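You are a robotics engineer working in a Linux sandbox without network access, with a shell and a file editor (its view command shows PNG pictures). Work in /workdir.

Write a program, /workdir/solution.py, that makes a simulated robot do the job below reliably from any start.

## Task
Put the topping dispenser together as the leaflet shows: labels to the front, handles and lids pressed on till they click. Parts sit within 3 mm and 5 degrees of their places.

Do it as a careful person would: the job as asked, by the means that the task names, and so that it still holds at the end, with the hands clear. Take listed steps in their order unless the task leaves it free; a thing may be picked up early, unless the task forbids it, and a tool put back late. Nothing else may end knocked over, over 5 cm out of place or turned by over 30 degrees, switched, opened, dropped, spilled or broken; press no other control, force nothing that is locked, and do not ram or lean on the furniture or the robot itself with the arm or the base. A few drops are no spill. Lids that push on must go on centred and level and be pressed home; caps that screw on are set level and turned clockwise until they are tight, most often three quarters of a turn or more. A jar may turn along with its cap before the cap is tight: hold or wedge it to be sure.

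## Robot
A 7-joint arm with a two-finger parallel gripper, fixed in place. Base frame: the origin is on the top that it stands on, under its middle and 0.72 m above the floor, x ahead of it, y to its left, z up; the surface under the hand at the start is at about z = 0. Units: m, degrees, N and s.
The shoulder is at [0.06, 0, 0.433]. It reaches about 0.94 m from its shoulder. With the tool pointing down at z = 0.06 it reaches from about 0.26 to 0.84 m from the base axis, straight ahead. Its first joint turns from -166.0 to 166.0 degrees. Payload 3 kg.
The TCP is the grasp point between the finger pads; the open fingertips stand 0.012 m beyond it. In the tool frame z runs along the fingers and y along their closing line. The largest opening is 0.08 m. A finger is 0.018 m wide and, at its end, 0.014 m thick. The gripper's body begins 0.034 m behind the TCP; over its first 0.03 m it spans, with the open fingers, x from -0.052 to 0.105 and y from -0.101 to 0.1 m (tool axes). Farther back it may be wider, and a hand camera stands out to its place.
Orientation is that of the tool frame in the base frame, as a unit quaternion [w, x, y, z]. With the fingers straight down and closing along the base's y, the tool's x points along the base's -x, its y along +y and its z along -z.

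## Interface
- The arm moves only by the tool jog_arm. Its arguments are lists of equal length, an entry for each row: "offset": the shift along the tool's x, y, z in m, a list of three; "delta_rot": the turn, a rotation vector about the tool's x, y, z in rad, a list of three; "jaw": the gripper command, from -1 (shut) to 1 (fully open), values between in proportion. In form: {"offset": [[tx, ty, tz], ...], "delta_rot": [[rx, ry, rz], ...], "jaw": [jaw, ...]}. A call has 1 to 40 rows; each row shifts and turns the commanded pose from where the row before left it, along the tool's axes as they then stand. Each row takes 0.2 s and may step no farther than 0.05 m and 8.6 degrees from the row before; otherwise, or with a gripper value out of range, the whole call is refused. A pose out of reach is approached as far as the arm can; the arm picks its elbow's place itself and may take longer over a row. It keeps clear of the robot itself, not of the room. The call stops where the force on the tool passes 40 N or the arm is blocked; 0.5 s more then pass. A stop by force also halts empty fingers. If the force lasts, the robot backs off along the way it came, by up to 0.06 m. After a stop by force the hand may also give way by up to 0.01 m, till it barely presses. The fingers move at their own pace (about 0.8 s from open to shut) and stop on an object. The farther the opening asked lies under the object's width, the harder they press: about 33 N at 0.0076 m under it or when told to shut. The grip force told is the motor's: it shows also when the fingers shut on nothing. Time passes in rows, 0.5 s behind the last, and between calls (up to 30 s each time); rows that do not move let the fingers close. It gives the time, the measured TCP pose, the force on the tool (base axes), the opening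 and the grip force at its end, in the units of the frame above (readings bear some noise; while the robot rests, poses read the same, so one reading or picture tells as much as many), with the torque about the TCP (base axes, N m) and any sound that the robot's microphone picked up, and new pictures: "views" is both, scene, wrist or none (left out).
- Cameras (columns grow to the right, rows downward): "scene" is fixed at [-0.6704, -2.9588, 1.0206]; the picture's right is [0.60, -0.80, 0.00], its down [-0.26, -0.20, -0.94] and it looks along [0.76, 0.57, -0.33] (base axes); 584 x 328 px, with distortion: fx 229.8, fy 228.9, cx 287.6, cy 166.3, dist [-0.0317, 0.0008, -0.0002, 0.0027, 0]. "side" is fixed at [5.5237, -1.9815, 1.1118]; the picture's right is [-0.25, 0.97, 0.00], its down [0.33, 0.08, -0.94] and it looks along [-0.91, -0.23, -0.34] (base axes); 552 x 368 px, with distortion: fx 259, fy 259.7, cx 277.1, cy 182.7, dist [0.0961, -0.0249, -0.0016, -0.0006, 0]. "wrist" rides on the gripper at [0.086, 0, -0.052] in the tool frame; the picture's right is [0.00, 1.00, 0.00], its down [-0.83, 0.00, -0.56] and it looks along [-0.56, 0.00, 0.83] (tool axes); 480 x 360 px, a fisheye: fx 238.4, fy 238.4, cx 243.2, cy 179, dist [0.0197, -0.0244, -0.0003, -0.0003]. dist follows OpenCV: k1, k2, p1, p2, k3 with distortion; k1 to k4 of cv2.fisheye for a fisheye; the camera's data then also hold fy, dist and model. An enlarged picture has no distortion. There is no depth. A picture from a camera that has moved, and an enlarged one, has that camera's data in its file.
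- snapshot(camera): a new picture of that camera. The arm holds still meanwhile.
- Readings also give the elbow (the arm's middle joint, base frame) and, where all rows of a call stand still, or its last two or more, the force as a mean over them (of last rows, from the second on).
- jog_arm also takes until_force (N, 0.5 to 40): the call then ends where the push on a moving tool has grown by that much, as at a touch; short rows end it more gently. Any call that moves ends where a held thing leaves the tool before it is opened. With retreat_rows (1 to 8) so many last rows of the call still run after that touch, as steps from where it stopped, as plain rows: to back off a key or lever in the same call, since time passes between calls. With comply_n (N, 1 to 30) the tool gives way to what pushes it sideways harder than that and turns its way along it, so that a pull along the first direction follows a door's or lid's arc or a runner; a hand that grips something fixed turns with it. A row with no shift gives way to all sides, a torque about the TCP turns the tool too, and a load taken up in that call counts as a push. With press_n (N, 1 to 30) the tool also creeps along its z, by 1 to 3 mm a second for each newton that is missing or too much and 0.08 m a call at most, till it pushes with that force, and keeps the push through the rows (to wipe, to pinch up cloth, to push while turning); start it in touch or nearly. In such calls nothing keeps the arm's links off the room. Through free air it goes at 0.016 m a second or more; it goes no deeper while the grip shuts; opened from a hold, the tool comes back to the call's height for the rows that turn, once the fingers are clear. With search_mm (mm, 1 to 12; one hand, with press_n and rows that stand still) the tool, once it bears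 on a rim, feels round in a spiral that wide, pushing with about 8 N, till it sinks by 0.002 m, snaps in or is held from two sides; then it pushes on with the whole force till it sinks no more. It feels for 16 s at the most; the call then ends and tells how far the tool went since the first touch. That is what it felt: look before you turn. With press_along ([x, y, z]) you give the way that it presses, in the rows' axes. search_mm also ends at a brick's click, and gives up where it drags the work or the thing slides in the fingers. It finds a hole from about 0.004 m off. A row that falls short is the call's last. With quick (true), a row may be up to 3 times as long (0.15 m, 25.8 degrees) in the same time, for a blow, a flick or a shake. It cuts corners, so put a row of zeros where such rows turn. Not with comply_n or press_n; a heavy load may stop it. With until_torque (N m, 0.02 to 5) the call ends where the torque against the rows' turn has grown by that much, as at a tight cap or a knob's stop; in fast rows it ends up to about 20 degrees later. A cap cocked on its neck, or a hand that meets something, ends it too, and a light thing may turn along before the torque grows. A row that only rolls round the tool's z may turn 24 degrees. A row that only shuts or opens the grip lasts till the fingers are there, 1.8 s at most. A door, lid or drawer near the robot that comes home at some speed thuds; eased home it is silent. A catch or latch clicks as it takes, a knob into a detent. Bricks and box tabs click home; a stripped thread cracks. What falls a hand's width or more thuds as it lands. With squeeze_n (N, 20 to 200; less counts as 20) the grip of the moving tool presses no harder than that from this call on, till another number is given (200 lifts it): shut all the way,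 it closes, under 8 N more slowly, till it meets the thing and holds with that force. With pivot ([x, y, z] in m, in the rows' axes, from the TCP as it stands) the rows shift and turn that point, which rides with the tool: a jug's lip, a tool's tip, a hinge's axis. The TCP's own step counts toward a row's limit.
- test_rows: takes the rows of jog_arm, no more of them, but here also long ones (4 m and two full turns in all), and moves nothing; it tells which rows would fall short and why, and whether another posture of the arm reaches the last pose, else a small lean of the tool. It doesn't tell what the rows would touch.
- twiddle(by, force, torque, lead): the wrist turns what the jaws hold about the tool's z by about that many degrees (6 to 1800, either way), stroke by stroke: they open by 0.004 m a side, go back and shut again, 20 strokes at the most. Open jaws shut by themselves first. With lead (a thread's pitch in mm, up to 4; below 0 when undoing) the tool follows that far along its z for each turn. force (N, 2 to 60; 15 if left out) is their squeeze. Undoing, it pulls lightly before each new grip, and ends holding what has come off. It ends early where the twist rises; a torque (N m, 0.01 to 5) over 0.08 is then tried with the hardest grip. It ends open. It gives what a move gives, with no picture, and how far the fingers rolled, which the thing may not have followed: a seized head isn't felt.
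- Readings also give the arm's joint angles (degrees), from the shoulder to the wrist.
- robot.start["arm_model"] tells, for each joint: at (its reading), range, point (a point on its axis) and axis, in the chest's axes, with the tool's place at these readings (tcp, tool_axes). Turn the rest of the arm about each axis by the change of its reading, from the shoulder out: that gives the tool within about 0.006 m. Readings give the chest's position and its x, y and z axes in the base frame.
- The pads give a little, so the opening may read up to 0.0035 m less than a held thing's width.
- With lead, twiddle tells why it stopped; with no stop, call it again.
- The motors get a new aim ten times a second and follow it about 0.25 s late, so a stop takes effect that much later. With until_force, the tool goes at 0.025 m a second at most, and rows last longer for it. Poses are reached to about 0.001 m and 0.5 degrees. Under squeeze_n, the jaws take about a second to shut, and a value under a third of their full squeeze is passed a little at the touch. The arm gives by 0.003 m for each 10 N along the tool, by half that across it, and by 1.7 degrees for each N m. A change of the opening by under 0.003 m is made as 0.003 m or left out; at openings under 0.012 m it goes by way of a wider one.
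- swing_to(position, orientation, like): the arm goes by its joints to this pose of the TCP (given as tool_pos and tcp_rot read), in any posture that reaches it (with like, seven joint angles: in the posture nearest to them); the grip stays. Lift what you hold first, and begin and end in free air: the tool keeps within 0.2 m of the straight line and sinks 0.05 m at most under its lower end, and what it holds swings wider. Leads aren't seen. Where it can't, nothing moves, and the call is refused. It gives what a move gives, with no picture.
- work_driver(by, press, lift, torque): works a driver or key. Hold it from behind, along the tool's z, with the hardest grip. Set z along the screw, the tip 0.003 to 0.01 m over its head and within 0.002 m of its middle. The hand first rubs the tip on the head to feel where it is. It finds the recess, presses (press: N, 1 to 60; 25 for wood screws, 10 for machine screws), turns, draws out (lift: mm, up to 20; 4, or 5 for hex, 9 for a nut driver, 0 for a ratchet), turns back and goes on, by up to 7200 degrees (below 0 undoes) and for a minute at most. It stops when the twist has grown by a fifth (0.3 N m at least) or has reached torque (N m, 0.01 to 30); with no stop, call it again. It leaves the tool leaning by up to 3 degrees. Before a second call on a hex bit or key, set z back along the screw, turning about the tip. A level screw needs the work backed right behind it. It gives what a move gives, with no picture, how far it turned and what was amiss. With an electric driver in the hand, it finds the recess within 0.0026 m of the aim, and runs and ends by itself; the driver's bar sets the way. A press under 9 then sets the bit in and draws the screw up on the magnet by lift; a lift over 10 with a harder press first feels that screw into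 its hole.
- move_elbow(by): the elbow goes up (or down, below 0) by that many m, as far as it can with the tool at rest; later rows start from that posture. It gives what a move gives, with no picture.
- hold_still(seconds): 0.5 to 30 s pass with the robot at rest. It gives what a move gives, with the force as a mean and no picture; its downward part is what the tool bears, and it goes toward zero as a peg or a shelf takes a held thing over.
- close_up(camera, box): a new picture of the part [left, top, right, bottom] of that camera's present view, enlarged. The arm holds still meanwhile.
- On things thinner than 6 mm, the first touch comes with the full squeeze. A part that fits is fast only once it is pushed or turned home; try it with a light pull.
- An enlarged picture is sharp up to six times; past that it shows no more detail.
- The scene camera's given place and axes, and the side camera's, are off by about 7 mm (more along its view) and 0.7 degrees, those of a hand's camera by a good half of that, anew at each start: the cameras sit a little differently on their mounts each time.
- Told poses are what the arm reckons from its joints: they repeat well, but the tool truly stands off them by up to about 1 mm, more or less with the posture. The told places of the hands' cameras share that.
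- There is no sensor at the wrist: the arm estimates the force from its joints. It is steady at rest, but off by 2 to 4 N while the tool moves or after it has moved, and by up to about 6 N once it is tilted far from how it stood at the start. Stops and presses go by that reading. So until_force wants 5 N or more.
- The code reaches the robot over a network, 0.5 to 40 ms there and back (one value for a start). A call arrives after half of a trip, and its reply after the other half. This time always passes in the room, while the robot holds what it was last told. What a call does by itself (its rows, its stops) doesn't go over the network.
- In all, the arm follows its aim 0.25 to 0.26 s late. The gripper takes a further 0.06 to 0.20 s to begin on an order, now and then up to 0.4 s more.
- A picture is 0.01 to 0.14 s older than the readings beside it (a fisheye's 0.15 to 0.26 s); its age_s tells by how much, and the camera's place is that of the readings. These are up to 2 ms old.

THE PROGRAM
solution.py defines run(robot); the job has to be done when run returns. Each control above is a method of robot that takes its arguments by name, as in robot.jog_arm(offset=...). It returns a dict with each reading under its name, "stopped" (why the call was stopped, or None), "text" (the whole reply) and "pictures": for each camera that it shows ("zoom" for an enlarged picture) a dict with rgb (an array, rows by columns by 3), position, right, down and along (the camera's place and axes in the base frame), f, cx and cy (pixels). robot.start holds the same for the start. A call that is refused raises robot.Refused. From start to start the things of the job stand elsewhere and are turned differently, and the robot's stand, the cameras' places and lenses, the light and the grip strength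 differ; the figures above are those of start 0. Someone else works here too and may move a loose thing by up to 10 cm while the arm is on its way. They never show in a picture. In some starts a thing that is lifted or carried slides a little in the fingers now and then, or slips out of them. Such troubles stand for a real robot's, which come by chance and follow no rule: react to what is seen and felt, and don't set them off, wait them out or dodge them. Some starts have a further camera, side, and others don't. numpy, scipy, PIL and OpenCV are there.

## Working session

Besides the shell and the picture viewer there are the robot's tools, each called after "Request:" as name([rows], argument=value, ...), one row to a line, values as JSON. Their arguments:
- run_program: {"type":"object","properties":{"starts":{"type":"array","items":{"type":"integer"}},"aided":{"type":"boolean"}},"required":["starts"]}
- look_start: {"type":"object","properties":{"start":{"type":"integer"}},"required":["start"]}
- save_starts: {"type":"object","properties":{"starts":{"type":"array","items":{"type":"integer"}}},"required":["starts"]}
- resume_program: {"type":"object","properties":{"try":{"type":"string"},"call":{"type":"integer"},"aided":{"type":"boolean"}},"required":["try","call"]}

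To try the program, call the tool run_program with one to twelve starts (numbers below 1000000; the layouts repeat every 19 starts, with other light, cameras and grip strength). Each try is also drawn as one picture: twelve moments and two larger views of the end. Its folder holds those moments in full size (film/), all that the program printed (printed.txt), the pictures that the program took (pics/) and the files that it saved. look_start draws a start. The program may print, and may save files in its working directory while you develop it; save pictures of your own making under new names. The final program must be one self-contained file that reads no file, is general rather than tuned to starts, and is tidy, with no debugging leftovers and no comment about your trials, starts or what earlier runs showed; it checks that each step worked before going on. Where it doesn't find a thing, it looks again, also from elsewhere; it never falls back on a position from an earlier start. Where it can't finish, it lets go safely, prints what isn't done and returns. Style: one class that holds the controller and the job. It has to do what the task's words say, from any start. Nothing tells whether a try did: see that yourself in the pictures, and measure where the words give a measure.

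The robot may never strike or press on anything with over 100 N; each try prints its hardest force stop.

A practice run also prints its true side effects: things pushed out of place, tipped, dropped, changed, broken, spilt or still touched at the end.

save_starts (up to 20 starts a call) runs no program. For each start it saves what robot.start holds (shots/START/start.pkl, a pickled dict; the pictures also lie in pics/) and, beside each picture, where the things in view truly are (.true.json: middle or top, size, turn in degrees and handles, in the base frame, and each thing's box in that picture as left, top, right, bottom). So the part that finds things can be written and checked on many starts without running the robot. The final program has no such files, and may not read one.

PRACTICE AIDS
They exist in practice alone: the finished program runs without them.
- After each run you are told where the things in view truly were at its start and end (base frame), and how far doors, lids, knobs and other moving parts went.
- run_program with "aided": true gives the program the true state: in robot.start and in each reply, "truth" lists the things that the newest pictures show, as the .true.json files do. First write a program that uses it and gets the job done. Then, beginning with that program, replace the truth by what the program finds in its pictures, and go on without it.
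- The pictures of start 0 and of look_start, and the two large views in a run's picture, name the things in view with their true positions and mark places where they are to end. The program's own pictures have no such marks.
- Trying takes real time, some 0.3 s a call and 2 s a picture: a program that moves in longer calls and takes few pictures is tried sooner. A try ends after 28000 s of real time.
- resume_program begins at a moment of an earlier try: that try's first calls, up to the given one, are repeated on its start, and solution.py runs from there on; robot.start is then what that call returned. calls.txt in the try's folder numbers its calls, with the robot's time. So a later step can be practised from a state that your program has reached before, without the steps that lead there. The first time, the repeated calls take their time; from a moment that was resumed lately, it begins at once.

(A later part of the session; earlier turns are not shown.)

```bash
cd /workdir; cat src/i_grasp.py
```

```text
    # --------------------------------------------------------------- planning

    def fitted(self, kind, slot):
        """The part of that kind in the slot, or None."""
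        return next((thing for thing in self.things if thing.kind == kind and thing.slot == slot), None)

    def assembled(self):
        return [thing for thing in self.things if thing.slot is not None]

    def loose(self, kind=None):
        return [thing for thing in self.things
                if thing.kind in self.PARTS and thing.slot is None and kind in (None, thing.kind)]

    def mate(self, kind, slot):
        return self.stand if kind == "chute" else self.fitted(self.PARTS[kind].onto, slot)

    def belongs(self, part, slot):
        return part.kind != "hopper" or part.colour == self.colours[slot]

    def goal(self, kind, slot, like=None):
        """Where the part belongs; of its like turns, the one nearest to the given pose."""
        pose = self.mate(kind, slot).pose @ self.shift(*np.array(self.PARTS[kind].place) * MM)
        if kind == "chute":
            pose = pose @ self.shift(0.1 * slot - 0.05)
        return pose if like is None else self.twin(kind, pose, like)

    def twin(self, kind, pose, like):
        axis, step = self.PARTS[kind].twins
        return max((pose @ self.turn(axis, angle) for angle in range(0, 360, step)),
                   key=lambda other: np.sum(other[:3, :3] * like[:3, :3]))

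    def holds(self, part, aside):
        """Where the fingers may hold a part: a point (mm), the directions in which they
        may close, its width there (mm) and a cost; with aside, also to move it only."""
        x, y, _ = np.eye(3)
        ring = [self.turn("z" if part.kind == "lid" else "y", angle)[:3, 0] for angle in range(0, 180, 15)]
        holds = {
            "chute": [((0, 0, 70), (x, y), 56, 0), ((0, 0, 78), (x, y), 56, 10)],
            "wheel": [((0, -36.5, 0.5), ring, 8, 0), ((0, -39.5, 5), (x,), 8, 15)],
            "handle": [((0, -3, 0), ring, 32, 0), ((0, -7, 0), (x,), 32, 5), ((0, -7, 5), (x,), 32, 12)],
            "hopper": [((0, 0, 80), (x, y), 56, 0), ((0, 0, 90), (x, y), 56, 10)],
            "lid": [((0, 0, 25.5), ring, 18, 0)],
        }[part.kind]
        return holds + aside * {
            "chute": [((0, 0, up), (x, y), 56, 20) for up in (38, 54)]
            + [((0, 0, 13), (x, y), 44, 25)] * int(part.pose[2, 2] < -0.9),
            "wheel": [((0, along, up), (x,), width, 5 + abs(along - 7) + up)
                      for along in (-6, 7, 20) for up, width in ((0, 40), (21, 21))] + [((0, 42.5, 0), (x,), 8, 20)],
            "handle": [((0, 0, up), (y,), 20, 23 + up) for up in (7, 14)],
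            "hopper": [((0, 0, up), (x, y), 56, 20) for up in (12, 22, 36, 50, 65)],
            "lid": [((0, 0, 8), (x, y), 56, 20)] + [((side, 0, 8), (y,), 56, 25) for side in (-16, 16)],
        }[part.kind]

    def grasps(self, part, tilts, aside=False):
        """Ways to take a part where it lies; one that leans on something, also by the fingertips alone."""
        pose, found = self.rolled(part.kind, part.pose), []
        for point, ways, width, cost in self.holds(part, aside):
            opening = min(80, width + 22) * MM
            for way, side, tilt, up in itertools.product(ways, (1, -1), tilts, (0, 7) if part.leaning else (0,)):
                way = side * pose[:3, :3] @ way
                if abs(way[2]) < (0.13 if len(ways) > 2 else 0.52):
                    lean = np.radians(abs(tilt))
                    tip = (12 * np.cos(lean) + 9 * np.sin(lean)) * MM
                    place = self.apply(pose, np.array(point) * MM)
                    place[2] = max(place[2] + up * MM + (tip - 12 * MM) * (part.kind == "lid"),
                                   tip + 2.5 * MM + abs(way[2]) * (opening / 2 + 0.015))
                    tool = (self.shift(*place) @ self.turn("z", np.degrees(np.arctan2(-way[0], way[1])))
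                            @ self.turn("x", np.degrees(np.arcsin(way[2]))) @ self.tool_pose((0, 0, 0), 0, tilt))
                    grip = np.linalg.solve(tool, part.pose)
                    end_on = part.kind == "wheel" and grip[0, 3] < -0.01
                    found.append(SimpleNamespace(grip=grip, width=width * MM, tilt=tilt, opening=opening,
                                                 cost=cost + 6 * up + abs(tilt) / 2 + 35 * end_on))
        return found

    def strain(self, part, tools, opening, backs=((0, 0, 0), (0, 0, 0.04), (0, 0, 0.08))):
        """How awkward each tool pose and the way to it are: infinite where they can't be, more where
        the like has failed before, and BLOCKED more for each loose part that is in the way."""
        tools, things = np.array(tools), self.others(part)
        movable = np.array([thing.kind in self.PARTS and thing.slot is None for thing in things])
        gaps, room = np.ones((len(tools), len(things))), np.full(len(tools), 90.0)
        gaps[:, 0] = self.lowest(self.hand_at(tools, 0, 6))
        for back in [*backs, None]:
            usable = (gaps[:, ~movable].min(1) > 2 * MM) & (room > 3)
            if back is not None and usable.any():
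                nearer, less = self.clearance(self.shift(*back) @ tools[usable], opening, things)
                gaps[usable], room[usable] = np.minimum(gaps[usable], nearer), np.minimum(room[usable], less)
        blocks = movable & (gaps < 4 * MM)
        costs = 60 * np.exp(-np.where(blocks, 1, gaps).min(1).clip(0) / (6 * MM)) + 2 * np.maximum(0, 22 - room)
        for failed in self.failed:
            alike = np.einsum("nij,ij->n", tools[:, :3, :3], failed[:3, :3]) > 1 + 2 * np.cos(np.radians(18))
            costs += 50 * alike * (np.linalg.norm(tools[:, :3, 3] - failed[:3, 3], axis=1) < 0.03)
        return np.where(usable, costs + self.BLOCKED * blocks.sum(1), np.inf)

    def passes(self, plan):
        """The tool poses that the hand passes at the plan's part, and its opening there."""
        if plan.grasp is None:
            tools, opening = [self.shift(*share * plan.way) @ plan.tool for share in (0, 0.5, 1)], 0
        else:
            tools, opening = [plan.part.pose @ np.linalg.inv(plan.grasp.grip)], plan.grasp.opening
        return [self.shift(z=up) @ tool for tool in tools for up in (0, 0.04, 0.08)], opening

    def in_the_way(self, plan):
        things = [thing for thing in self.loose() if thing is not plan.part]
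        gaps = self.clearance(*self.passes(plan), things)[0]
        return [thing for thing, gap in zip(things, gaps.T) if gap.min() < 4 * MM]

    def best_grasps(self, part, grasps, count):
        """The easiest of the grasps, with the strain of the pick added to their cost."""
        for opening in {grasp.opening for grasp in grasps}:
            group = [grasp for grasp in grasps if grasp.opening == opening]
            tools = [part.pose @ np.linalg.inv(grasp.grip) for grasp in group]
            clear = self.separation(self.hand_at(tools, opening), part) > 1.5 * MM
            for grasp, cost in zip(group, np.where(clear, self.strain(part, tools, opening), np.inf)):
                grasp.cost += cost
        return sorted((grasp for grasp in grasps if np.isfinite(grasp.cost)), key=lambda grasp: grasp.cost)[:count]

    @staticmethod
    def turns_left(part):
        """How many quarter turns bring the part the same way up as it is to be fitted."""
        if part.kind in ("wheel", "handle"):
            return int(abs(part.pose[2, 1]) > 0.3)
        return int(part.pose[2, 2] < 0.9) + int(part.pose[2, 2] < -0.4)

    def ready(self, part):
        return not (part.leaning or self.turns_left(part))

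    def plan_fit(self, part, slot):
        """The best way to take the part from where it lies to its slot, or None."""
        spec, goal = self.PARTS[part.kind], self.goal(part.kind, slot)
        grasps = self.best_grasps(part, self.grasps(part, range(-30, 41, 10)), 100) if self.ready(part) else []
        if not grasps:
            return None
        axis, step = spec.twins
        angles = range(0, 360, step) if axis == "z" else (0, -15, 15, -30, 30)
        options = list(itertools.product(grasps, angles))
        tools = [goal @ self.turn(axis, angle) @ np.linalg.inv(grasp.grip) for grasp, angle in options]
        plans = []
        for standoff, above, extra in ((22, 0.025, 0), (10, 0.005, 60)):
            out = -goal[:3, :3] @ spec.way * (spec.depth + standoff) * MM
            path = [(0, 0, 0), out, (0, 0, 0.05), out + (0, 0, above)]
            costs = self.strain(part, tools, grasps[0].width + 0.01, path)
            costs += [extra + grasp.cost + abs(angle) / 3 * (axis == "y") for grasp, angle in options]
            best = costs.argmin()
            if np.isfinite(costs[best]):
                plans.append(SimpleNamespace(part=part, grasp=options[best][0], tool=tools[best], slot=slot,
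                                             standoff=standoff, cost=costs[best]))
            if costs[best] < 100:
                break
        return min(plans, key=lambda plan: plan.cost, default=None)

    def free_spots(self, part, count=8):
        """The most open places among those between which the parts lay, and the room round them."""
        cells = self.level(0)[::4, ::4].reshape(-1, 3)
        reach = np.linalg.norm(cells[:, :2] - self.shoulder[:2], axis=1)
        cells = cells[(self.inside(cells) > 0) & (reach > 0.24) & (reach < 0.66)]
        room = np.minimum(0.05 + self.inside(cells), self.room_at(cells, self.others(part)))
        spots = []
        for index in np.argsort(-room):
            if room[index] > 0.05 and all(np.linalg.norm(cells[index] - spot) > 0.05 for spot, _ in spots):
                spots.append((cells[index], room[index]))
        return spots[:count]

    def plan_move(self, part, slot=None, keep_clear=None, righting=False):
        """The best way to set the part down elsewhere, or None; with righting, turned toward the way up that it needs.

        With slot, it is to be easy to go on from there; with keep_clear, out of the way of that plan.
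        """
        pairs, options = self.rightings(part) if righting else self.levellings(part), []
        for (grasp, tilt), (spot, room), yaw in itertools.product(pairs, self.free_spots(part), range(0, 360, 30)):
            cost = grasp.cost + 400 * max(0, 0.14 - room) + 60 * np.linalg.norm(spot - part.pose[:3, 3])
            tool = self.set_down(part, grasp, tilt, spot[:2], yaw)
            options.append(SimpleNamespace(part=part, grasp=grasp, tool=tool, slot=None, cost=cost))
        if not options:
            return None
        costs = self.strain(part, [option.tool for option in options], max(grasp.opening for grasp, _ in pairs))
        if keep_clear is not None:
            hand = self.hand_at(*self.passes(keep_clear))
            for index in np.flatnonzero(np.isfinite(costs)):
                placed = self.thing(part.kind, None, options[index].tool @ options[index].grasp.grip)
                costs[index] += self.BLOCKED * (self.separation(hand, placed).min() < 0.015)
        for option, cost in zip(options, costs):
            option.cost += cost if cost < self.BLOCKED else np.inf
        options = sorted((option for option in options if np.isfinite(option.cost)), key=lambda option: option.cost)
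        if slot is None or not options:
            return options[0] if options else None
        home, tried = (part.pose, part.leaning), []
        for option in options:
            part.pose, part.leaning = self.rested(part.kind, option.tool @ option.grasp.grip), False
            if len(tried) < 8 and not any(np.less(self.gap(part.pose, pose), (0.1, 40)).all() for _, pose in tried):
                option.then = self.prospect(part, slot)
                option.cost += option.then + self.BLOCKED * self.turns_left(part)
                tried.append((option, part.pose))
                if option.then < 70:
                    break
        part.pose, part.leaning = home
        return min((option for option, _ in tried), key=lambda option: option.cost)

    def prospect(self, part, slot):
        """How awkward the part's next step toward the slot is."""
        steps = [self.plan_fit(part, slot)] if self.ready(part) else [grasp for grasp, _ in self.rightings(part)]
        return min((step.cost for step in steps if step), default=10 * self.BLOCKED)

    def levellings(self, part):
        """The easiest grasps, each with the tilt of the tool that brings the part nearest to a way that it can lie."""
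        def lean(grasp, tilt):
            pose, axis = self.tool_pose((0, 0, 0), 0, tilt) @ grasp.grip, "xyz".index(self.PARTS[part.kind].twins[0])
            slopes = np.arcsin(np.clip([pose[2, axis], self.rested(part.kind, pose)[2, axis]], -1, 1))
            return np.degrees(np.ptp(slopes)) + abs(tilt - grasp.tilt) / 4

        return [(grasp, min(range(-40, 61, 4), key=lambda tilt: lean(grasp, tilt)) if part.leaning else grasp.tilt)
                for grasp in self.best_grasps(part, self.grasps(part, range(-45, 66, 5), True), 6)]

    @staticmethod
    def tips(hands):
        """The lowest point of the shut fingers at each of the poses."""
        ends = -(5 * hands[:, 2, :3]).clip(-1, 1) * (9.5 * MM, 15 * MM, 12 * MM)
        return hands[:, :3, 3] + np.einsum("nij,nj->ni", hands[:, :3, :3], ends)

    def fingertips(self, places):
        """Poses of the shut hand, turned and leaning all ways, with its tips at the places."""
        turns = itertools.product(range(0, 360, 30), range(-45, 61, 15), (0, -25, 25))
        hands = self.stand.pose @ [self.tool_pose((0, 0, 0), yaw, tilt) @ self.turn("x", roll)
                                   for yaw, tilt, roll in turns]
        hands[:, :3, 3] -= self.tips(hands)
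        return np.vstack([self.shift(*place) @ hands for place in places])

    def pushers(self, part, ahead):
        """Poses of the shut hand with its tips just behind the part, at several heights, to push it ahead."""
        low, top = np.percentile(self.apply(part.pose, self.shapes[part.kind].corners)[:, 2], (0, 100))
        behind = (self.middle(part) - 0.09 * ahead)[:2]
        hands = self.fingertips([(*behind, max(low + 3 * MM, share * top)) for share in (0, 0.3, 0.7)])
        for _ in range(8):
            gaps = self.separation(self.hand_at(hands, 0), part)
            hands[:, :3, 3] += np.outer(gaps - 3 * MM, ahead)
        return hands[(gaps < 4 * MM) & (self.lowest(self.hand_at(hands, 0)) > 2 * MM)
                     & (self.separation(self.hand_at(self.shift(*0.012 * ahead) @ hands, 0, 6), part) > 0)
                     & (self.separation(self.hand_at(self.shift(z=0.03) @ hands, 0), part) > 2 * MM)]

    def tipping(self, part, tips, ahead):
        """How far the force of tips that drag the part ahead falls outside of what it stands on."""
        corners = self.apply(part.pose, self.shapes[part.kind].corners)
        base = corners if part.leaning else corners[corners[:, 2] < 3 * MM]
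        sides = np.array([self.turn("z", heading)[:3, 0] for heading in range(0, 360, 15)])
        return (((tips + self.FRICTION * tips[:, 2:] * ahead)[:, None] - base) @ sides.T).min(1).max(1)

    def push_ways(self, part):
        """The shifts by which the part can be slid, each with a cost: less where it can be taken sooner."""
        lying = self.thing(part.kind, part.colour, self.rested(part.kind, part.pose))
        grasps = self.grasps(lying, (-20, 0, 20, 40), True)
        takes = lying.pose @ np.linalg.inv([grasp.grip for grasp in grasps])
        middle, lengths = self.middle(part), np.arange(0, 0.2, 0.02)
        for heading in range(0, 360, 15):
            way = (self.stand.pose @ self.turn("z", heading))[:3, 0]
            shifts = np.array([self.shift(*length * way) for length in lengths])
            room = self.room_round(part, shifts, *self.loose())
            on_table = self.inside(middle + shifts[:, :3, 3]) > min(0, self.inside(middle)) - 0.02
            free = np.argmin(np.r_[on_table & (room > min(room[0], 5 * MM) - 2 * MM), False])
            need = next((lengths[index] for index in range(2, free, 2)
                         if self.strain(part, shifts[index] @ takes, grasps[0].opening).min() < np.inf), 0.25)
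            if free > 2 and (need < 0.25 or room[free - 1] > max(room[0], 0)):
                way *= min(need + 0.02, lengths[free - 1], 0.08)
                crowded = self.room_round(part, [self.shift(*way / 2), self.shift(*way)]).min() < 0
                yield way, 1000 * (need - min(room[free - 1], 0.08)) + 80 * crowded

    def draggers(self, part):
        """The poses that the shut hand can take with its tips on top of the part."""
        shape, middle = self.shapes[part.kind], self.middle(part)
        corners, edges = self.apply(part.pose, shape.corners), self.apply(part.pose, shape.points)
        edges = edges[~self.blocked(shape, part.pose, edges, middle + (0, 0, 5))]
        upper = corners[corners[:, 2] > corners[:, 2].max() - 4 * MM]
        spots = [upper.mean(0)]
        for heading in range(0, 360, 45):
            way = self.turn("z", heading)[:3, 0]
            aside = 0.4 * middle + 0.6 * corners[np.argmax(corners @ way)]
            spots += [0.4 * spots[0] + 0.6 * upper[np.argmax(upper @ way)],
                      edges[np.linalg.norm((edges - aside)[:, :2], axis=1).argmin()]]
        hands = self.fingertips(np.array(spots)[~np.tril(cdist(spots, spots) < 6 * MM, -1).any(1)])
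        hands = hands[(self.separation(self.hand_at(hands, 0, 6), part) > 5 * MM)
                      & (self.separation(self.hand_at(self.shift(z=8 * MM) @ hands, 0), part) > 0)]
        return hands[np.isfinite(self.strain(part, hands, 0))]

    def plan_push(self, part):
        """The best way to push or drag a part that can't be taken toward where it can, or None.

        What has been tried on it where it lies now costs more.
        """
        middle, draggers, best = self.middle(part), self.draggers(part), None
        tried = [plan for plan in self.shoves if np.linalg.norm(plan.place - middle) < 0.02]
        ways = sorted(self.push_ways(part), key=lambda pair: pair[1])
        for (way, cost), dragging in itertools.product(ways, (False, True)):
            ahead, limit = way / np.linalg.norm(way), best.cost if best else np.inf
            cost += sum(60 + 1000 * plan.way @ ahead for plan in tried if plan.dragging == dragging)
            if cost > limit:
                continue
            starts = draggers if dragging else self.pushers(part, ahead)
            awry = (0.06 * np.logaddexp(0, self.tipping(part, self.tips(starts), ahead) / (5 * MM) + 1) if dragging
                    else np.abs(self.tips(starts)[:, 2] - 0.6 * middle[2]))
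            path = [(0, 0, 0), (0, 0, 0.04), (0, 0, 0.08), way / 2, way, way + (0, 0, 0.05)]
            costs = cost + self.strain(part, starts, 0, path) + 20 * np.abs(starts[:, 2, 1]) + 1000 * awry
            if costs.min(initial=np.inf) < limit:
                self.log("shove", dragging, way, len(starts), cost, costs.min())  #D
                best = SimpleNamespace(part=part, grasp=None, slot=None, tool=starts[costs.argmin()],
                                       place=middle, way=way, dragging=dragging, cost=costs.min())
        return best

    def rightings(self, part):
        """The easiest grasps, each with the tilt of the tool that turns the part toward the way up that it needs."""
        swing = 72 if part.kind == "handle" else 36 if part.kind == "lid" and part.pose[2, 2] < -0.95 else 90
        pairs = [(grasp, grasp.tilt + way * swing) for way in (-1, 1)
                 for grasp in self.best_grasps(part, self.grasps(part, -way * np.array([25, 36, 47, 58]), True), 24)]
        pairs = [pair for pair in pairs if self.righted(part, self.tool_pose((0, 0, 0), 0, pair[1]) @ pair[0].grip)
                 and self.lowest(self.hand_at([self.set_down(part, *pair, (0, 0), 0)], 0, 6))[0] > 2 * MM]
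        return sorted(pairs, key=lambda pair: pair[0].cost)[:4]

    def righted(self, part, pose):
        """Whether the part, let go at the pose, is nearer to the way up that it needs."""
        pose = self.rested(part.kind, pose)
        return abs(pose[2, 1]) < 0.3 if part.kind == "handle" else pose[2, 2] > part.pose[2, 2] + 0.15

    def set_down(self, part, grasp, tilt, place, yaw):
        """The tool pose at which the held part touches the table at the place."""
        return self.lay(part.kind, self.tool_pose((0, 0, 0), yaw, tilt) @ grasp.grip, place) @ np.linalg.inv(grasp.grip)

    def rolled(self, kind, pose):
        """The pose, with a wheel or handle rolled to that one of its like turns whose z is nearest to up."""
        step = {"wheel": 60, "handle": 5}.get(kind, 360)
        if abs(pose[2, 1]) > 0.99:
            return pose
        return pose @ self.turn("y", step * round(np.degrees(np.arctan2(pose[2, 0], pose[2, 2])) / step))

    def rested(self, kind, pose):
        """The pose in which a part comes to lie on the table when it is let go at the pose."""
        ups, pose = np.array(self.PARTS[kind].rests, float), self.rolled(kind, pose)
        if kind not in ("wheel", "handle"):
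            ups = np.vstack([self.apply(self.turn("z", angle), ups) for angle in range(0, 360, 90)])
        up = max(ups @ pose[:3, :3].T, key=lambda way: way[2])
        return self.lay(kind, self.upright(up) @ pose, self.apply(pose, self.shapes[kind].middle)[:2])

    def upright(self, up):
        """The least turn that makes the direction point up."""
        axis = np.cross(up, (0, 0, 1)) + (1e-9, 0, 0)
        return self.screw(np.r_[0, 0, 0, axis / np.linalg.norm(axis) * np.arctan2(np.hypot(*up[:2]), up[2])])

    def lay(self, kind, pose, place):
        """The pose shifted so that the part lies on the table with its middle over the place."""
        middle, corners = (self.apply(pose, points) for points in (self.shapes[kind].middle, self.shapes[kind].corners))
        return self.shift(*(place - middle[:2]), -corners[:, 2].min()) @ pose

    def cramped(self):
        """Those newly found parts that will be much harder to take once the steps up to theirs are done."""
        def ease(part):
            grasps = self.best_grasps(part, self.grasps(part, range(-20, 41, 10), True), 1)
            return grasps[0].cost % self.BLOCKED if grasps else np.inf

        real, parts = self.things, [part for part in self.loose() if part.new]
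        now, later = [ease(part) for part in parts], {}
        self.things = list(real)
        for kind in self.PARTS:
            self.things += [self.thing(kind, None, self.goal(kind, slot), slot) for slot in (0, 1)]
            later.update({index: ease(part) for index, part in enumerate(parts) if part.kind == kind})
        self.things = real
        self.log("cramped", [(part.kind, now[index], later[index]) for index, part in enumerate(parts) if later[index] > 15])  #D
        for index, part in enumerate(parts):
            part.new = later[index] >= now[index] + 40
        return [part for part in parts if part.new]

    def plan_regrasp(self, part, slot):
        """The best move after which the part is easier to fit, or None."""
        righting = self.plan_move(part, slot, righting=True) if self.turns_left(part) else None
        if righting and righting.grasp.cost < self.BLOCKED:
            return righting
        plain = self.plan_move(part, slot)
        return plain if not righting or plain and max(plain.grasp.cost, plain.then) < self.BLOCKED else righting

    def plan_part(self, kind, slot):
        """The next move of a part of the kind toward the slot, or None."""
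        parts = [part for part in self.loose(kind) if self.belongs(part, slot)]
        if not parts:
            raise LookupError(f"no {kind} is to be seen")
        plans = [self.plan_fit(part, slot) for part in parts
                 if self.ready(part) and (kind != "hopper" or self.find_label(part))]
        if min((plan.cost for plan in plans if plan), default=np.inf) > 0.8 * self.BLOCKED:
            plans += [self.plan_regrasp(part, slot) for part in parts]
        return (min(filter(None, plans), key=lambda plan: plan.cost + 40 * (plan.slot is None), default=None)
                or next(filter(None, map(self.plan_push, parts)), None))

    def unblock(self, plan):
        """The plan, or the move that has to come first because a loose part is in its way. None if there is none."""
        for _ in range(4):
            blockers = self.in_the_way(plan) if plan else []
            if not blockers:
                return plan
            plan = self.plan_move(blockers[0], keep_clear=plan) or self.plan_push(blockers[0])
        return None

    def plan(self, kind, slot):
        """The next move toward getting a part into the slot: first of all, of what is or will be in the way."""
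        strays = [part for part in self.loose() if part.leaning] + self.cramped()
        plans = (self.unblock(self.plan_move(part) or self.plan_push(part)) for part in strays)
        return next(filter(None, plans), None) or self.unblock(self.plan_part(kind, slot))
```

```bash
cd /workdir; cp solution.py bak/solution_053.py; rm -rf bak/src_053; cp -r src bak/src_053
md5sum solution.py
```

```text
3ef4f7aa29c772ce953dc47ed2462e15  solution.py
```

Request:
run_program(starts=[1015,1016,1017,1018,1019,1020,1021,1022,1023,1024,1025,1026])

```text
start 1015: the program ran to its end; ended at 933 s after 556 calls; force stops 0; side effects: none; picture: runs/053_start1015/film.png
truly, at the start (base frame, m): dispenser stand middle [0.309, 0.514, 0.053], turned 2.0 degrees; chute middle [0.312, 0.179, 0.042], turned 109.0 degrees; paddle wheel middle [0.497, 0.053, 0.018], turned 176.0 degrees; green hopper middle [0.464, 0.577, 0.048], turned 1.0 degrees; chute middle [0.339, 0.365, 0.042], turned 125.0 degrees; paddle wheel middle [0.468, 0.364, 0.018], turned -146.0 degrees; orange hopper middle [0.37, 0.065, 0.048], turned 43.0 degrees; dispenser handle middle [0.42, 0.15, 0.01], turned 82.0 degrees; hopper lid middle [0.362, -0.037, 0.013], turned -33.0 degrees; dispenser handle middle [0.477, 0.167, 0.01], turned 60.0 degrees; hopper lid middle [0.491, 0.5, 0.013], turned 98.0 degrees
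truly, at the end (base frame, m): dispenser stand middle [0.309, 0.514, 0.053], turned 2.0 degrees; chute middle [0.359, 0.519, 0.119], turned 2.0 degrees; green hopper middle [0.259, 0.516, 0.199], turned 2.0 degrees; chute middle [0.259, 0.516, 0.119], turned -178.0 degrees; orange hopper middle [0.359, 0.519, 0.199], turned 2.0 degrees; dispenser handle middle [0.36, 0.477, 0.13], turned -178.0 degrees; hopper lid middle [0.259, 0.516, 0.252], turned 2.0 degrees; dispenser handle middle [0.26, 0.474, 0.13], turned -178.0 degrees; hopper lid middle [0.359, 0.519, 0.252], turned -178.0 degrees; leaflet middle [0.061, 0.458, 0.133], turned 93.0 degrees
truly, parts that move: breakfast box left inner wall turns from 90 (shut) to 0 (open) degrees: 0 at the start, 0 to 0 on the way, 0 at the end; breakfast box left wall top turns from 90 (shut) to 0 (open) degrees: 0 at the start, 0 to 0 on the way, 0 at the end; breakfast box left outer wall turns from 90 (shut) to 0 (open) degrees: -0 at the start, -0 to -0 on the way, -0 at the end; breakfast box left back ear turns from 90 (shut) to 0 (open) degrees: 0 at the start, 0 to 0 on the way, 0 at the end; breakfast box left front ear turns from 90 (shut) to 0 (open) degrees: -0 at the start, -0 to -0 on the way, -0 at the end
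The dispenser is put together.

start 1016: the program ran to its end; ended at 1119 s after 618 calls; force stops 0; side effects: none; picture: runs/053_start1016/film.png
truly, at the start (base frame, m): dispenser stand middle [0.29, 0.317, 0.053], turned -82.0 degrees; chute middle [0.347, 0.064, 0.042], turned -153.0 degrees; paddle wheel middle [0.479, 0.064, 0.018], turned -161.0 degrees; green hopper middle [0.431, 0.418, 0.048], turned 71.0 degrees; chute middle [0.432, 0.206, 0.042], turned 73.0 degrees; paddle wheel middle [0.412, 0.557, 0.018], turned -136.0 degrees; orange hopper middle [0.249, 0.139, 0.048], turned -56.0 degrees; dispenser handle middle [0.529, 0.237, 0.01], turned 109.0 degrees; hopper lid middle [0.53, -0.076, 0.013], turned 103.0 degrees; dispenser handle middle [0.452, 0.32, 0.01], turned 90.0 degrees; hopper lid middle [0.428, 0.662, 0.013], turned 170.0 degrees; leaflet middle [0.091, 0.451, 0.133], turned 91.0 degrees
truly, at the end (base frame, m): dispenser stand middle [0.29, 0.317, 0.053], turned -82.0 degrees; chute middle [0.299, 0.268, 0.119], turned -83.0 degrees; green hopper middle [0.286, 0.366, 0.199], turned -83.0 degrees; chute middle [0.286, 0.366, 0.119], turned -83.0 degrees; orange hopper middle [0.299, 0.268, 0.199], turned -83.0 degrees; dispenser handle middle [0.255, 0.262, 0.13], turned 97.0 degrees; hopper lid middle [0.299, 0.268, 0.252], turned 97.0 degrees; dispenser handle middle [0.243, 0.361, 0.13], turned 97.0 degrees; hopper lid middle [0.286, 0.366, 0.252], turned -173.0 degrees; leaflet middle [0.091, 0.451, 0.133], turned 91.0 degrees
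truly, parts that move: breakfast box left inner wall turns from 90 (shut) to 0 (open) degrees: 0 at the start, 0 to 0 on the way, 0 at the end; breakfast box left wall top turns from 90 (shut) to 0 (open) degrees: 0 at the start, 0 to 0 on the way, 0 at the end; breakfast box left outer wall turns from 90 (shut) to 0 (open) degrees: -0 at the start, -0 to -0 on the way, -0 at the end; breakfast box left back ear turns from 90 (shut) to 0 (open) degrees: 0 at the start, 0 to 0 on the way, 0 at the end; breakfast box left front ear turns from 90 (shut) to 0 (open) degrees: -0 at the start, -0 to -0 on the way, -0 at the end; breakfast box left lid wing turns from 90 (shut) to 0 (open) degrees: 0 at the start, 0 to 0 on the way, 0 at the end
The dispenser is put together.

start 1017: the program ran to its end; ended at 756 s after 456 calls; force stops 0; side effects: none; picture: runs/053_start1017/film.png
truly, at the start (base frame, m): dispenser stand middle [0.327, 0.21, 0.053], turned 94.0 degrees; chute middle [0.394, 0.041, 0.042], turned -118.0 degrees; paddle wheel middle [0.513, 0.047, 0.018], turned 157.0 degrees; green hopper middle [0.282, 0.55, 0.048], turned -178.0 degrees; chute middle [0.32, 0.404, 0.042], turned -114.0 degrees; paddle wheel middle [0.509, 0.301, 0.018], turned 154.0 degrees; orange hopper middle [0.343, -0.072, 0.048], turned 144.0 degrees; dispenser handle middle [0.438, 0.208, 0.01], turned -36.0 degrees; hopper lid middle [0.524, -0.088, 0.013], turned 163.0 degrees; dispenser handle middle [0.438, 0.135, 0.01], turned 141.0 degrees; hopper lid middle [0.509, 0.554, 0.013], turned -118.0 degrees
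truly, at the end (base frame, m): dispenser stand middle [0.327, 0.21, 0.053], turned 94.0 degrees; chute middle [0.321, 0.26, 0.119], turned 93.0 degrees; paddle wheel middle [0.335, 0.161, 0.13], turned 93.0 degrees; green hopper middle [0.327, 0.16, 0.199], turned 93.0 degrees; chute middle [0.328, 0.16, 0.119], turned -87.0 degrees; orange hopper middle [0.321, 0.26, 0.199], turned 93.0 degrees; dispenser handle middle [0.371, 0.163, 0.13], turned 93.0 degrees; hopper lid middle [0.327, 0.16, 0.252], turned -87.0 degrees; dispenser handle middle [0.364, 0.263, 0.13], turned -87.0 degrees; hopper lid middle [0.321, 0.26, 0.252], turned 3.0 degrees
truly, parts that move: breakfast box left inner wall turns from 90 (shut) to 0 (open) degrees: 0 at the start, 0 to 0 on the way, 0 at the end; breakfast box left wall top turns from 90 (shut) to 0 (open) degrees: 0 at the start, 0 to 0 on the way, 0 at the end; breakfast box left outer wall turns from 90 (shut) to 0 (open) degrees: -0 at the start, -0 to -0 on the way, -0 at the end; breakfast box left front ear turns from 90 (shut) to 0 (open) degrees: -0 at the start, -0 to -0 on the way, -0 at the end; breakfast box left lid wing turns from 90 (shut) to 0 (open) degrees: 0 at the start, 0 to 0 on the way, 0 at the end; breakfast box left back ear turns from 90 (shut) to 0 (open) degrees: 0 at the start, 0 to 0 on the way, 0 at the end
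The dispenser is put together.

start 1018: the program ran to its end; ended at 1175 s after 604 calls; force stops 0; side effects: topper knob0 on the floor; picture: runs/053_start1018/film.png
truly, at the start (base frame, m): dispenser stand middle [0.349, 0.332, 0.053], turned 111.0 degrees; chute middle [0.375, -0.052, 0.042], turned -44.0 degrees; paddle wheel middle [0.505, 0.085, 0.018], turned -159.0 degrees; green hopper middle [0.284, 0.522, 0.048], turned -163.0 degrees; chute middle [0.51, 0.302, 0.042], turned 112.0 degrees; paddle wheel middle [0.395, 0.55, 0.018], turned -153.0 degrees; orange hopper middle [0.263, 0.081, 0.048], turned -86.0 degrees; dispenser handle middle [0.542, 0.183, 0.01], turned 74.0 degrees; hopper lid middle [0.523, -0.029, 0.013], turned -70.0 degrees; dispenser handle middle [0.489, 0.386, 0.01], turned -78.0 degrees; hopper lid middle [0.479, 0.551, 0.013], turned -94.0 degrees
truly, at the end (base frame, m): dispenser stand middle [0.349, 0.332, 0.053], turned 111.0 degrees; chute middle [0.364, 0.283, 0.119], turned -69.0 degrees; paddle wheel middle [0.371, 0.286, 0.13], turned 110.0 degrees; green hopper middle [0.419, 0.138, 0.048], turned -180.0 degrees; chute middle [0.328, 0.377, 0.119], turned -69.0 degrees; paddle wheel middle [0.335, 0.38, 0.13], turned 111.0 degrees; orange hopper middle [0.263, 0.081, 0.048], turned -86.0 degrees; dispenser handle middle [0.757, 0.1, -0.704], turned 9.0 degrees; hopper lid middle [0.523, -0.029, 0.013], turned -70.0 degrees; dispenser handle middle [0.405, 0.299, 0.13], turned 110.0 degrees; hopper lid middle [0.479, 0.551, 0.013], turned -94.0 degrees
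truly, parts that move: breakfast box left inner wall turns from 90 (shut) to 0 (open) degrees: 0 at the start, 0 to 0 on the way, 0 at the end; breakfast box left wall top turns from 90 (shut) to 0 (open) degrees: 0 at the start, 0 to 0 on the way, 0 at the end; breakfast box left outer wall turns from 90 (shut) to 0 (open) degrees: -0 at the start, -0 to -0 on the way, -0 at the end; breakfast box left front ear turns from 90 (shut) to 0 (open) degrees: -0 at the start, -0 to -0 on the way, -0 at the end; breakfast box left back ear turns from 90 (shut) to 0 (open) degrees: 0 at the start, 0 to 0 on the way, 0 at the end
Stopped: no handle is to be seen
Not fitted: right handle, left hopper, right hopper, left lid, right lid

start 1019: the program ran to its end; ended at 775 s after 459 calls; force stops 0; side effects: none; picture: runs/053_start1019/film.png
truly, at the start (base frame, m): dispenser stand middle [0.454, -0.035, 0.053], turned 128.0 degrees; chute middle [0.304, -0.074, 0.042], turned -120.0 degrees; paddle wheel middle [0.395, -0.343, 0.018], turned 111.0 degrees; green hopper middle [0.503, 0.105, 0.048], turned -55.0 degrees; chute middle [0.61, 0.052, 0.042], turned 41.0 degrees; paddle wheel middle [0.659, -0.015, 0.018], turned 151.0 degrees; orange hopper middle [0.309, -0.305, 0.048], turned -137.0 degrees; dispenser handle middle [0.463, -0.206, 0.01], turned 175.0 degrees; hopper lid middle [0.319, -0.418, 0.013], turned 60.0 degrees; dispenser handle middle [0.588, -0.128, 0.01], turned 123.0 degrees
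truly, at the end (base frame, m): dispenser stand middle [0.454, -0.035, 0.053], turned 128.0 degrees; chute middle [0.483, -0.076, 0.119], turned -52.0 degrees; green hopper middle [0.483, -0.076, 0.199], turned 128.0 degrees; chute middle [0.421, 0.003, 0.119], turned -52.0 degrees; paddle wheel middle [0.427, 0.008, 0.13], turned 128.0 degrees; orange hopper middle [0.421, 0.003, 0.199], turned 128.0 degrees; dispenser handle middle [0.517, -0.048, 0.13], turned 128.0 degrees; hopper lid middle [0.421, 0.003, 0.252], turned -142.0 degrees; dispenser handle middle [0.455, 0.03, 0.13], turned -52.0 degrees; hopper lid middle [0.483, -0.076, 0.252], turned 38.0 degrees
truly, parts that move: breakfast box left inner wall turns from 90 (shut) to 0 (open) degrees: 0 at the start, 0 to 0 on the way, 0 at the end; breakfast box left wall top turns from 90 (shut) to 0 (open) degrees: 0 at the start, 0 to 0 on the way, 0 at the end; breakfast box left outer wall turns from 90 (shut) to 0 (open) degrees: -0 at the start, -0 to -0 on the way, -0 at the end; breakfast box left back ear turns from 90 (shut) to 0 (open) degrees: 0 at the start, 0 to 0 on the way, 0 at the end; breakfast box left front ear turns from 90 (shut) to 0 (open) degrees: -0 at the start, -0 to -0 on the way, -0 at the end; breakfast box left lid wing turns from 90 (shut) to 0 (open) degrees: 0 at the start, 0 to 0 on the way, 0 at the end
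The dispenser is put together.

start 1020: the program ran to its end; ended at 833 s after 502 calls; force stops 0; side effects: none; picture: runs/053_start1020/film.png
truly, at the start (base frame, m): dispenser stand middle [0.292, 0.248, 0.053], turned 91.0 degrees; chute middle [0.466, 0.25, 0.042], turned 117.0 degrees; paddle wheel middle [0.456, 0.095, 0.018], turned -164.0 degrees; green hopper middle [0.415, 0.666, 0.048], turned 37.0 degrees; chute middle [0.286, 0.447, 0.042], turned -144.0 degrees; paddle wheel middle [0.432, 0.44, 0.018], turned -137.0 degrees; orange hopper middle [0.311, 0.029, 0.048], turned -22.0 degrees; dispenser handle middle [0.383, 0.088, 0.01], turned 101.0 degrees; hopper lid middle [0.491, -0.02, 0.013], turned 86.0 degrees; dispenser handle middle [0.393, 0.342, 0.01], turned 110.0 degrees; hopper lid middle [0.417, 0.552, 0.013], turned -43.0 degrees
truly, at the end (base frame, m): dispenser stand middle [0.292, 0.248, 0.053], turned 91.0 degrees; chute middle [0.29, 0.199, 0.119], turned 91.0 degrees; green hopper middle [0.29, 0.199, 0.199], turned 91.0 degrees; chute middle [0.288, 0.299, 0.119], turned 90.0 degrees; paddle wheel middle [0.296, 0.199, 0.13], turned 91.0 degrees; orange hopper middle [0.288, 0.299, 0.199], turned 90.0 degrees; dispenser handle middle [0.332, 0.2, 0.13], turned -89.0 degrees; hopper lid middle [0.29, 0.199, 0.252], turned 91.0 degrees; dispenser handle middle [0.332, 0.299, 0.13], turned -89.0 degrees; hopper lid middle [0.288, 0.299, 0.252], turned -180.0 degrees
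truly, parts that move: breakfast box left inner wall turns from 90 (shut) to 0 (open) degrees: 0 at the start, 0 to 0 on the way, 0 at the end; breakfast box left wall top turns from 90 (shut) to 0 (open) degrees: 0 at the start, 0 to 0 on the way, 0 at the end; breakfast box left outer wall turns from 90 (shut) to 0 (open) degrees: -0 at the start, -0 to -0 on the way, -0 at the end; breakfast box left back ear turns from 90 (shut) to 0 (open) degrees: 0 at the start, 0 to 0 on the way, 0 at the end; breakfast box left front ear turns from 90 (shut) to 0 (open) degrees: -0 at the start, -0 to -0 on the way, -0 at the end; breakfast box front wall turns from 90 (shut) to 0 (open) degrees: 0 at the start, 0 to 0 on the way, 0 at the end; breakfast box left lid wing turns from 90 (shut) to 0 (open) degrees: 0 at the start, 0 to 0 on the way, 0 at the end
The dispenser is put together.

start 1021: the program ran to its end; ended at 900 s after 552 calls; force stops 0; side effects: none; picture: runs/053_start1021/film.png
truly, at the start (base frame, m): dispenser stand middle [0.246, 0.254, 0.053], turned 79.0 degrees; chute middle [0.347, 0.021, 0.042], turned 69.0 degrees; paddle wheel middle [0.501, 0.04, 0.018], turned 164.0 degrees; green hopper middle [0.377, 0.484, 0.048], turned -94.0 degrees; chute middle [0.275, 0.428, 0.042], turned -76.0 degrees; paddle wheel middle [0.479, 0.463, 0.018], turned -173.0 degrees; orange hopper middle [0.394, 0.136, 0.048], turned -80.0 degrees; dispenser handle middle [0.465, 0.186, 0.01], turned -63.0 degrees; hopper lid middle [0.469, -0.073, 0.013], turned -157.0 degrees; dispenser handle middle [0.366, 0.416, 0.01], turned 166.0 degrees; hopper lid middle [0.393, 0.688, 0.013], turned -147.0 degrees
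truly, at the end (base frame, m): dispenser stand middle [0.246, 0.254, 0.053], turned 79.0 degrees; chute middle [0.234, 0.206, 0.119], turned 79.0 degrees; paddle wheel middle [0.24, 0.205, 0.13], turned 79.0 degrees; green hopper middle [0.233, 0.206, 0.199], turned 79.0 degrees; chute middle [0.253, 0.304, 0.119], turned -101.0 degrees; orange hopper middle [0.253, 0.305, 0.199], turned 79.0 degrees; dispenser handle middle [0.276, 0.198, 0.13], turned 79.0 degrees; hopper lid middle [0.233, 0.206, 0.252], turned -11.0 degrees; dispenser handle middle [0.296, 0.297, 0.13], turned -102.0 degrees; hopper lid middle [0.253, 0.305, 0.252], turned 79.0 degrees
truly, parts that move: breakfast box left inner wall turns from 90 (shut) to 0 (open) degrees: 0 at the start, 0 to 0 on the way, 0 at the end; breakfast box left wall top turns from 90 (shut) to 0 (open) degrees: 0 at the start, 0 to 0 on the way, 0 at the end; breakfast box left outer wall turns from 90 (shut) to 0 (open) degrees: -0 at the start, -0 to -0 on the way, -0 at the end; breakfast box left back ear turns from 90 (shut) to 0 (open) degrees: 0 at the start, 0 to 0 on the way, 0 at the end; breakfast box left front ear turns from 90 (shut) to 0 (open) degrees: -0 at the start, -0 to -0 on the way, -0 at the end
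The dispenser is put together.

start 1022: the program ran to its end; ended at 903 s after 530 calls; force stops 0; side effects: none; picture: runs/053_start1022/film.png
truly, at the start (base frame, m): dispenser stand middle [0.335, 0.208, 0.053], turned 140.0 degrees; chute middle [0.376, 0.037, 0.042], turned -153.0 degrees; paddle wheel middle [0.508, 0.001, 0.018], turned -164.0 degrees; green hopper middle [0.416, 0.434, 0.048], turned 110.0 degrees; chute middle [0.429, 0.545, 0.042], turned -30.0 degrees; paddle wheel middle [0.509, 0.351, 0.018], turned -158.0 degrees; orange hopper middle [0.529, 0.117, 0.048], turned -106.0 degrees; dispenser handle middle [0.52, 0.19, 0.01], turned 136.0 degrees; hopper lid middle [0.435, -0.11, 0.013], turned 127.0 degrees; dispenser handle middle [0.494, 0.254, 0.01], turned 88.0 degrees; hopper lid middle [0.535, 0.614, 0.013], turned -13.0 degrees
truly, at the end (base frame, m): dispenser stand middle [0.335, 0.208, 0.053], turned 140.0 degrees; chute middle [0.371, 0.173, 0.119], turned 139.0 degrees; paddle wheel middle [0.301, 0.244, 0.13], turned 140.0 degrees; green hopper middle [0.371, 0.173, 0.199], turned 139.0 degrees; chute middle [0.295, 0.238, 0.119], turned -41.0 degrees; orange hopper middle [0.295, 0.238, 0.199], turned 139.0 degrees; dispenser handle middle [0.4, 0.206, 0.13], turned -41.0 degrees; hopper lid middle [0.295, 0.238, 0.252], turned 49.0 degrees; dispenser handle middle [0.324, 0.272, 0.13], turned -40.0 degrees; hopper lid middle [0.371, 0.173, 0.252], turned 49.0 degrees
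truly, parts that move: breakfast box left inner wall turns from 90 (shut) to 0 (open) degrees: 0 at the start, 0 to 0 on the way, 0 at the end; breakfast box left wall top turns from 90 (shut) to 0 (open) degrees: 0 at the start, 0 to 0 on the way, 0 at the end; breakfast box left outer wall turns from 90 (shut) to 0 (open) degrees: -0 at the start, -0 to -0 on the way, -0 at the end; breakfast box left front ear turns from 90 (shut) to 0 (open) degrees: -0 at the start, -0 to -0 on the way, -0 at the end; breakfast box left back ear turns from 90 (shut) to 0 (open) degrees: 0 at the start, 0 to 0 on the way, 0 at the end
The dispenser is put together.

start 1023: the program ran to its end; ended at 751 s after 462 calls; force stops 0; side effects: none; picture: runs/053_start1023/film.png
truly, at the start (base frame, m): dispenser stand middle [0.276, 0.251, 0.053], turned 178.0 degrees; chute middle [0.273, 0.03, 0.042], turned -175.0 degrees; paddle wheel middle [0.464, 0.019, 0.018], turned -159.0 degrees; green hopper middle [0.316, 0.382, 0.048], turned -49.0 degrees; chute middle [0.447, 0.629, 0.042], turned -49.0 degrees; paddle wheel middle [0.444, 0.405, 0.018], turned 179.0 degrees; orange hopper middle [0.341, 0.12, 0.048], turned -143.0 degrees; dispenser handle middle [0.498, 0.155, 0.01], turned 98.0 degrees; hopper lid middle [0.388, -0.082, 0.013], turned 165.0 degrees; dispenser handle middle [0.474, 0.264, 0.01], turned 42.0 degrees; hopper lid middle [0.487, 0.517, 0.013], turned 92.0 degrees; leaflet middle [0.031, 0.468, 0.133], turned 84.0 degrees; apple juice pack middle [0.245, 0.695, 0.016], turned 174.0 degrees; breakfast box left inner wall middle [0.396, 0.767, 0.002], turned to 0.0 degrees (shut 90.0, open 0.0)
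truly, at the end (base frame, m): dispenser stand middle [0.276, 0.251, 0.053], turned 178.0 degrees; chute middle [0.326, 0.247, 0.119], turned -2.0 degrees; paddle wheel middle [0.227, 0.258, 0.13], turned 178.0 degrees; green hopper middle [0.326, 0.247, 0.199], turned 178.0 degrees; chute middle [0.226, 0.25, 0.119], turned 178.0 degrees; orange hopper middle [0.227, 0.25, 0.199], turned 178.0 degrees; dispenser handle middle [0.228, 0.294, 0.13], turned -2.0 degrees; hopper lid middle [0.326, 0.247, 0.252], turned -2.0 degrees; dispenser handle middle [0.328, 0.29, 0.13], turned -2.0 degrees; hopper lid middle [0.227, 0.25, 0.252], turned -2.0 degrees
truly, parts that move: breakfast box left inner wall turns from 90 (shut) to 0 (open) degrees: 0 at the start, 0 to 0 on the way, 0 at the end; breakfast box lid turns from 90 (shut) to 0 (open) degrees: -0 at the start, -0 to -0 on the way, -0 at the end
The dispenser is put together.

start 1024: the program ran to its end; ended at 800 s after 479 calls; force stops 0; side effects: none; picture: runs/053_start1024/film.png
truly, at the start (base frame, m): dispenser stand middle [0.312, 0.263, 0.053], turned 83.0 degrees; chute middle [0.35, 0.079, 0.042], turned 120.0 degrees; paddle wheel middle [0.452, 0.05, 0.018], turned 167.0 degrees; green hopper middle [0.373, 0.462, 0.048], turned -159.0 degrees; chute middle [0.486, 0.665, 0.042], turned -109.0 degrees; paddle wheel middle [0.448, 0.442, 0.018], turned -176.0 degrees; orange hopper middle [0.301, -0.024, 0.048], turned 88.0 degrees; dispenser handle middle [0.457, 0.189, 0.01], turned 83.0 degrees; hopper lid middle [0.529, -0.05, 0.013], turned -141.0 degrees; dispenser handle middle [0.509, 0.382, 0.01], turned 133.0 degrees; hopper lid middle [0.456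, 0.564, 0.013], turned 102.0 degrees
truly, at the end (base frame, m): dispenser stand middle [0.312, 0.263, 0.053], turned 83.0 degrees; chute middle [0.303, 0.214, 0.119], turned -97.0 degrees; paddle wheel middle [0.31, 0.213, 0.13], turned 83.0 degrees; green hopper middle [0.303, 0.215, 0.199], turned 83.0 degrees; chute middle [0.315, 0.313, 0.119], turned -97.0 degrees; orange hopper middle [0.315, 0.314, 0.199], turned 83.0 degrees; dispenser handle middle [0.346, 0.209, 0.13], turned -97.0 degrees; hopper lid middle [0.303, 0.215, 0.252], turned -7.0 degrees; dispenser handle middle [0.357, 0.308, 0.13], turned -97.0 degrees; hopper lid middle [0.315, 0.314, 0.252], turned 173.0 degrees
truly, parts that move: breakfast box left lid wing turns from 90 (shut) to 0 (open) degrees: 0 at the start, 0 to 0 on the way, 0 at the end; breakfast box front wall turns from 90 (shut) to 0 (open) degrees: 0 at the start, 0 to 0 on the way, 0 at the end; breakfast box back wall turns from 90 (shut) to 0 (open) degrees: -0 at the start, -0 to -0 on the way, -0 at the end; breakfast box left inner wall turns from 90 (shut) to 0 (open) degrees: 0 at the start, 0 to 0 on the way, 0 at the end; breakfast box left wall top turns from 90 (shut) to 0 (open) degrees: 0 at the start, 0 to 0 on the way, 0 at the end; breakfast box left back ear turns from 90 (shut) to 0 (open) degrees: 0 at the start, 0 to 0 on the way, 0 at the end; breakfast box left outer wall turns from 90 (shut) to 0 (open) degrees: -0 at the start, -0 to -0 on the way, -0 at the end; breakfast box left front ear turns from 90 (shut) to 0 (open) degrees: -0 at the start, -0 to -0 on the way, -0 at the end
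The dispenser is put together.

start 1025: the program ran to its end; ended at 880 s after 517 calls; force stops 0; side effects: none; picture: runs/053_start1025/film.png
truly, at the start (base frame, m): dispenser stand middle [0.28, 0.225, 0.053], turned -33.0 degrees; chute middle [0.352, -0.049, 0.042], turned -95.0 degrees; paddle wheel middle [0.43, 0.018, 0.018], turned 171.0 degrees; green hopper middle [0.388, 0.638, 0.048], turned -77.0 degrees; chute middle [0.279, 0.403, 0.042], turned 132.0 degrees; paddle wheel middle [0.376, 0.438, 0.018], turned 163.0 degrees; orange hopper middle [0.292, 0.035, 0.048], turned 68.0 degrees; dispenser handle middle [0.462, 0.112, 0.01], turned 18.0 degrees; hopper lid middle [0.457, -0.071, 0.013], turned -80.0 degrees; dispenser handle middle [0.483, 0.376, 0.01], turned -88.0 degrees; hopper lid middle [0.404, 0.555, 0.013], turned 92.0 degrees; leaflet middle [0.044, 0.453, 0.133], turned 90.0 degrees
truly, at the end (base frame, m): dispenser stand middle [0.28, 0.225, 0.053], turned -33.0 degrees; chute middle [0.324, 0.2, 0.119], turned -33.0 degrees; paddle wheel middle [0.321, 0.194, 0.13], turned -33.0 degrees; green hopper middle [0.24, 0.255, 0.199], turned -33.0 degrees; chute middle [0.24, 0.254, 0.119], turned -33.0 degrees; paddle wheel middle [0.237, 0.249, 0.13], turned -33.0 degrees; orange hopper middle [0.324, 0.2, 0.199], turned -33.0 degrees; dispenser handle middle [0.301, 0.164, 0.13], turned 147.0 degrees; hopper lid middle [0.324, 0.2, 0.252], turned -123.0 degrees; dispenser handle middle [0.217, 0.219, 0.13], turned -33.0 degrees; hopper lid middle [0.24, 0.255, 0.252], turned 57.0 degrees
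truly, parts that move: breakfast box left inner wall turns from 90 (shut) to 0 (open) degrees: 0 at the start, 0 to 0 on the way, 0 at the end; breakfast box left wall top turns from 90 (shut) to 0 (open) degrees: 0 at the start, 0 to 0 on the way, 0 at the end; breakfast box left outer wall turns from 90 (shut) to 0 (open) degrees: -0 at the start, -0 to -0 on the way, -0 at the end; breakfast box left back ear turns from 90 (shut) to 0 (open) degrees: 0 at the start, 0 to 0 on the way, 0 at the end; breakfast box left front ear turns from 90 (shut) to 0 (open) degrees: -0 at the start, -0 to -0 on the way, -0 at the end
The dispenser is put together.

start 1026: the program ran to its end; ended at 968 s after 587 calls; force stops 0; side effects: none; picture: runs/053_start1026/film.png
truly, at the start (base frame, m): dispenser stand middle [0.334, -0.171, 0.053], turned 163.0 degrees; chute middle [0.182, -0.323, 0.042], turned -76.0 degrees; paddle wheel middle [0.359, -0.392, 0.018], turned 141.0 degrees; green hopper middle [0.567, -0.022, 0.048], turned -47.0 degrees; chute middle [0.449, 0.022, 0.042], turned -31.0 degrees; orange hopper middle [0.123, -0.181, 0.048], turned -33.0 degrees; dispenser handle middle [0.503, -0.26, 0.01], turned 46.0 degrees; hopper lid middle [0.221, -0.448, 0.013], turned 50.0 degrees; dispenser handle middle [0.538, -0.209, 0.01], turned -93.0 degrees
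truly, at the end (base frame, m): dispenser stand middle [0.334, -0.171, 0.053], turned 163.0 degrees; chute middle [0.285, -0.159, 0.119], turned -17.0 degrees; green hopper middle [0.381, -0.188, 0.199], turned 163.0 degrees; chute middle [0.381, -0.188, 0.119], turned -17.0 degrees; orange hopper middle [0.285, -0.159, 0.199], turned 163.0 degrees; dispenser handle middle [0.394, -0.147, 0.13], turned -17.0 degrees; hopper lid middle [0.285, -0.159, 0.252], turned 163.0 degrees; dispenser handle middle [0.298, -0.117, 0.13], turned -16.0 degrees; hopper lid middle [0.381, -0.188, 0.252], turned 73.0 degrees
truly, parts that move: breakfast box left inner wall turns from 90 (shut) to 0 (open) degrees: 0 at the start, 0 to 0 on the way, 0 at the end; breakfast box left wall top turns from 90 (shut) to 0 (open) degrees: 0 at the start, 0 to 0 on the way, 0 at the end; breakfast box left outer wall turns from 90 (shut) to 0 (open) degrees: -0 at the start, -0 to -0 on the way, -0 at the end; breakfast box left front ear turns from 90 (shut) to 0 (open) degrees: -0 at the start, -0 to -0 on the way, -0 at the end; breakfast box left back ear turns from 90 (shut) to 0 (open) degrees: 0 at the start, 0 to 0 on the way, 0 at the end
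The dispenser is put together.
```

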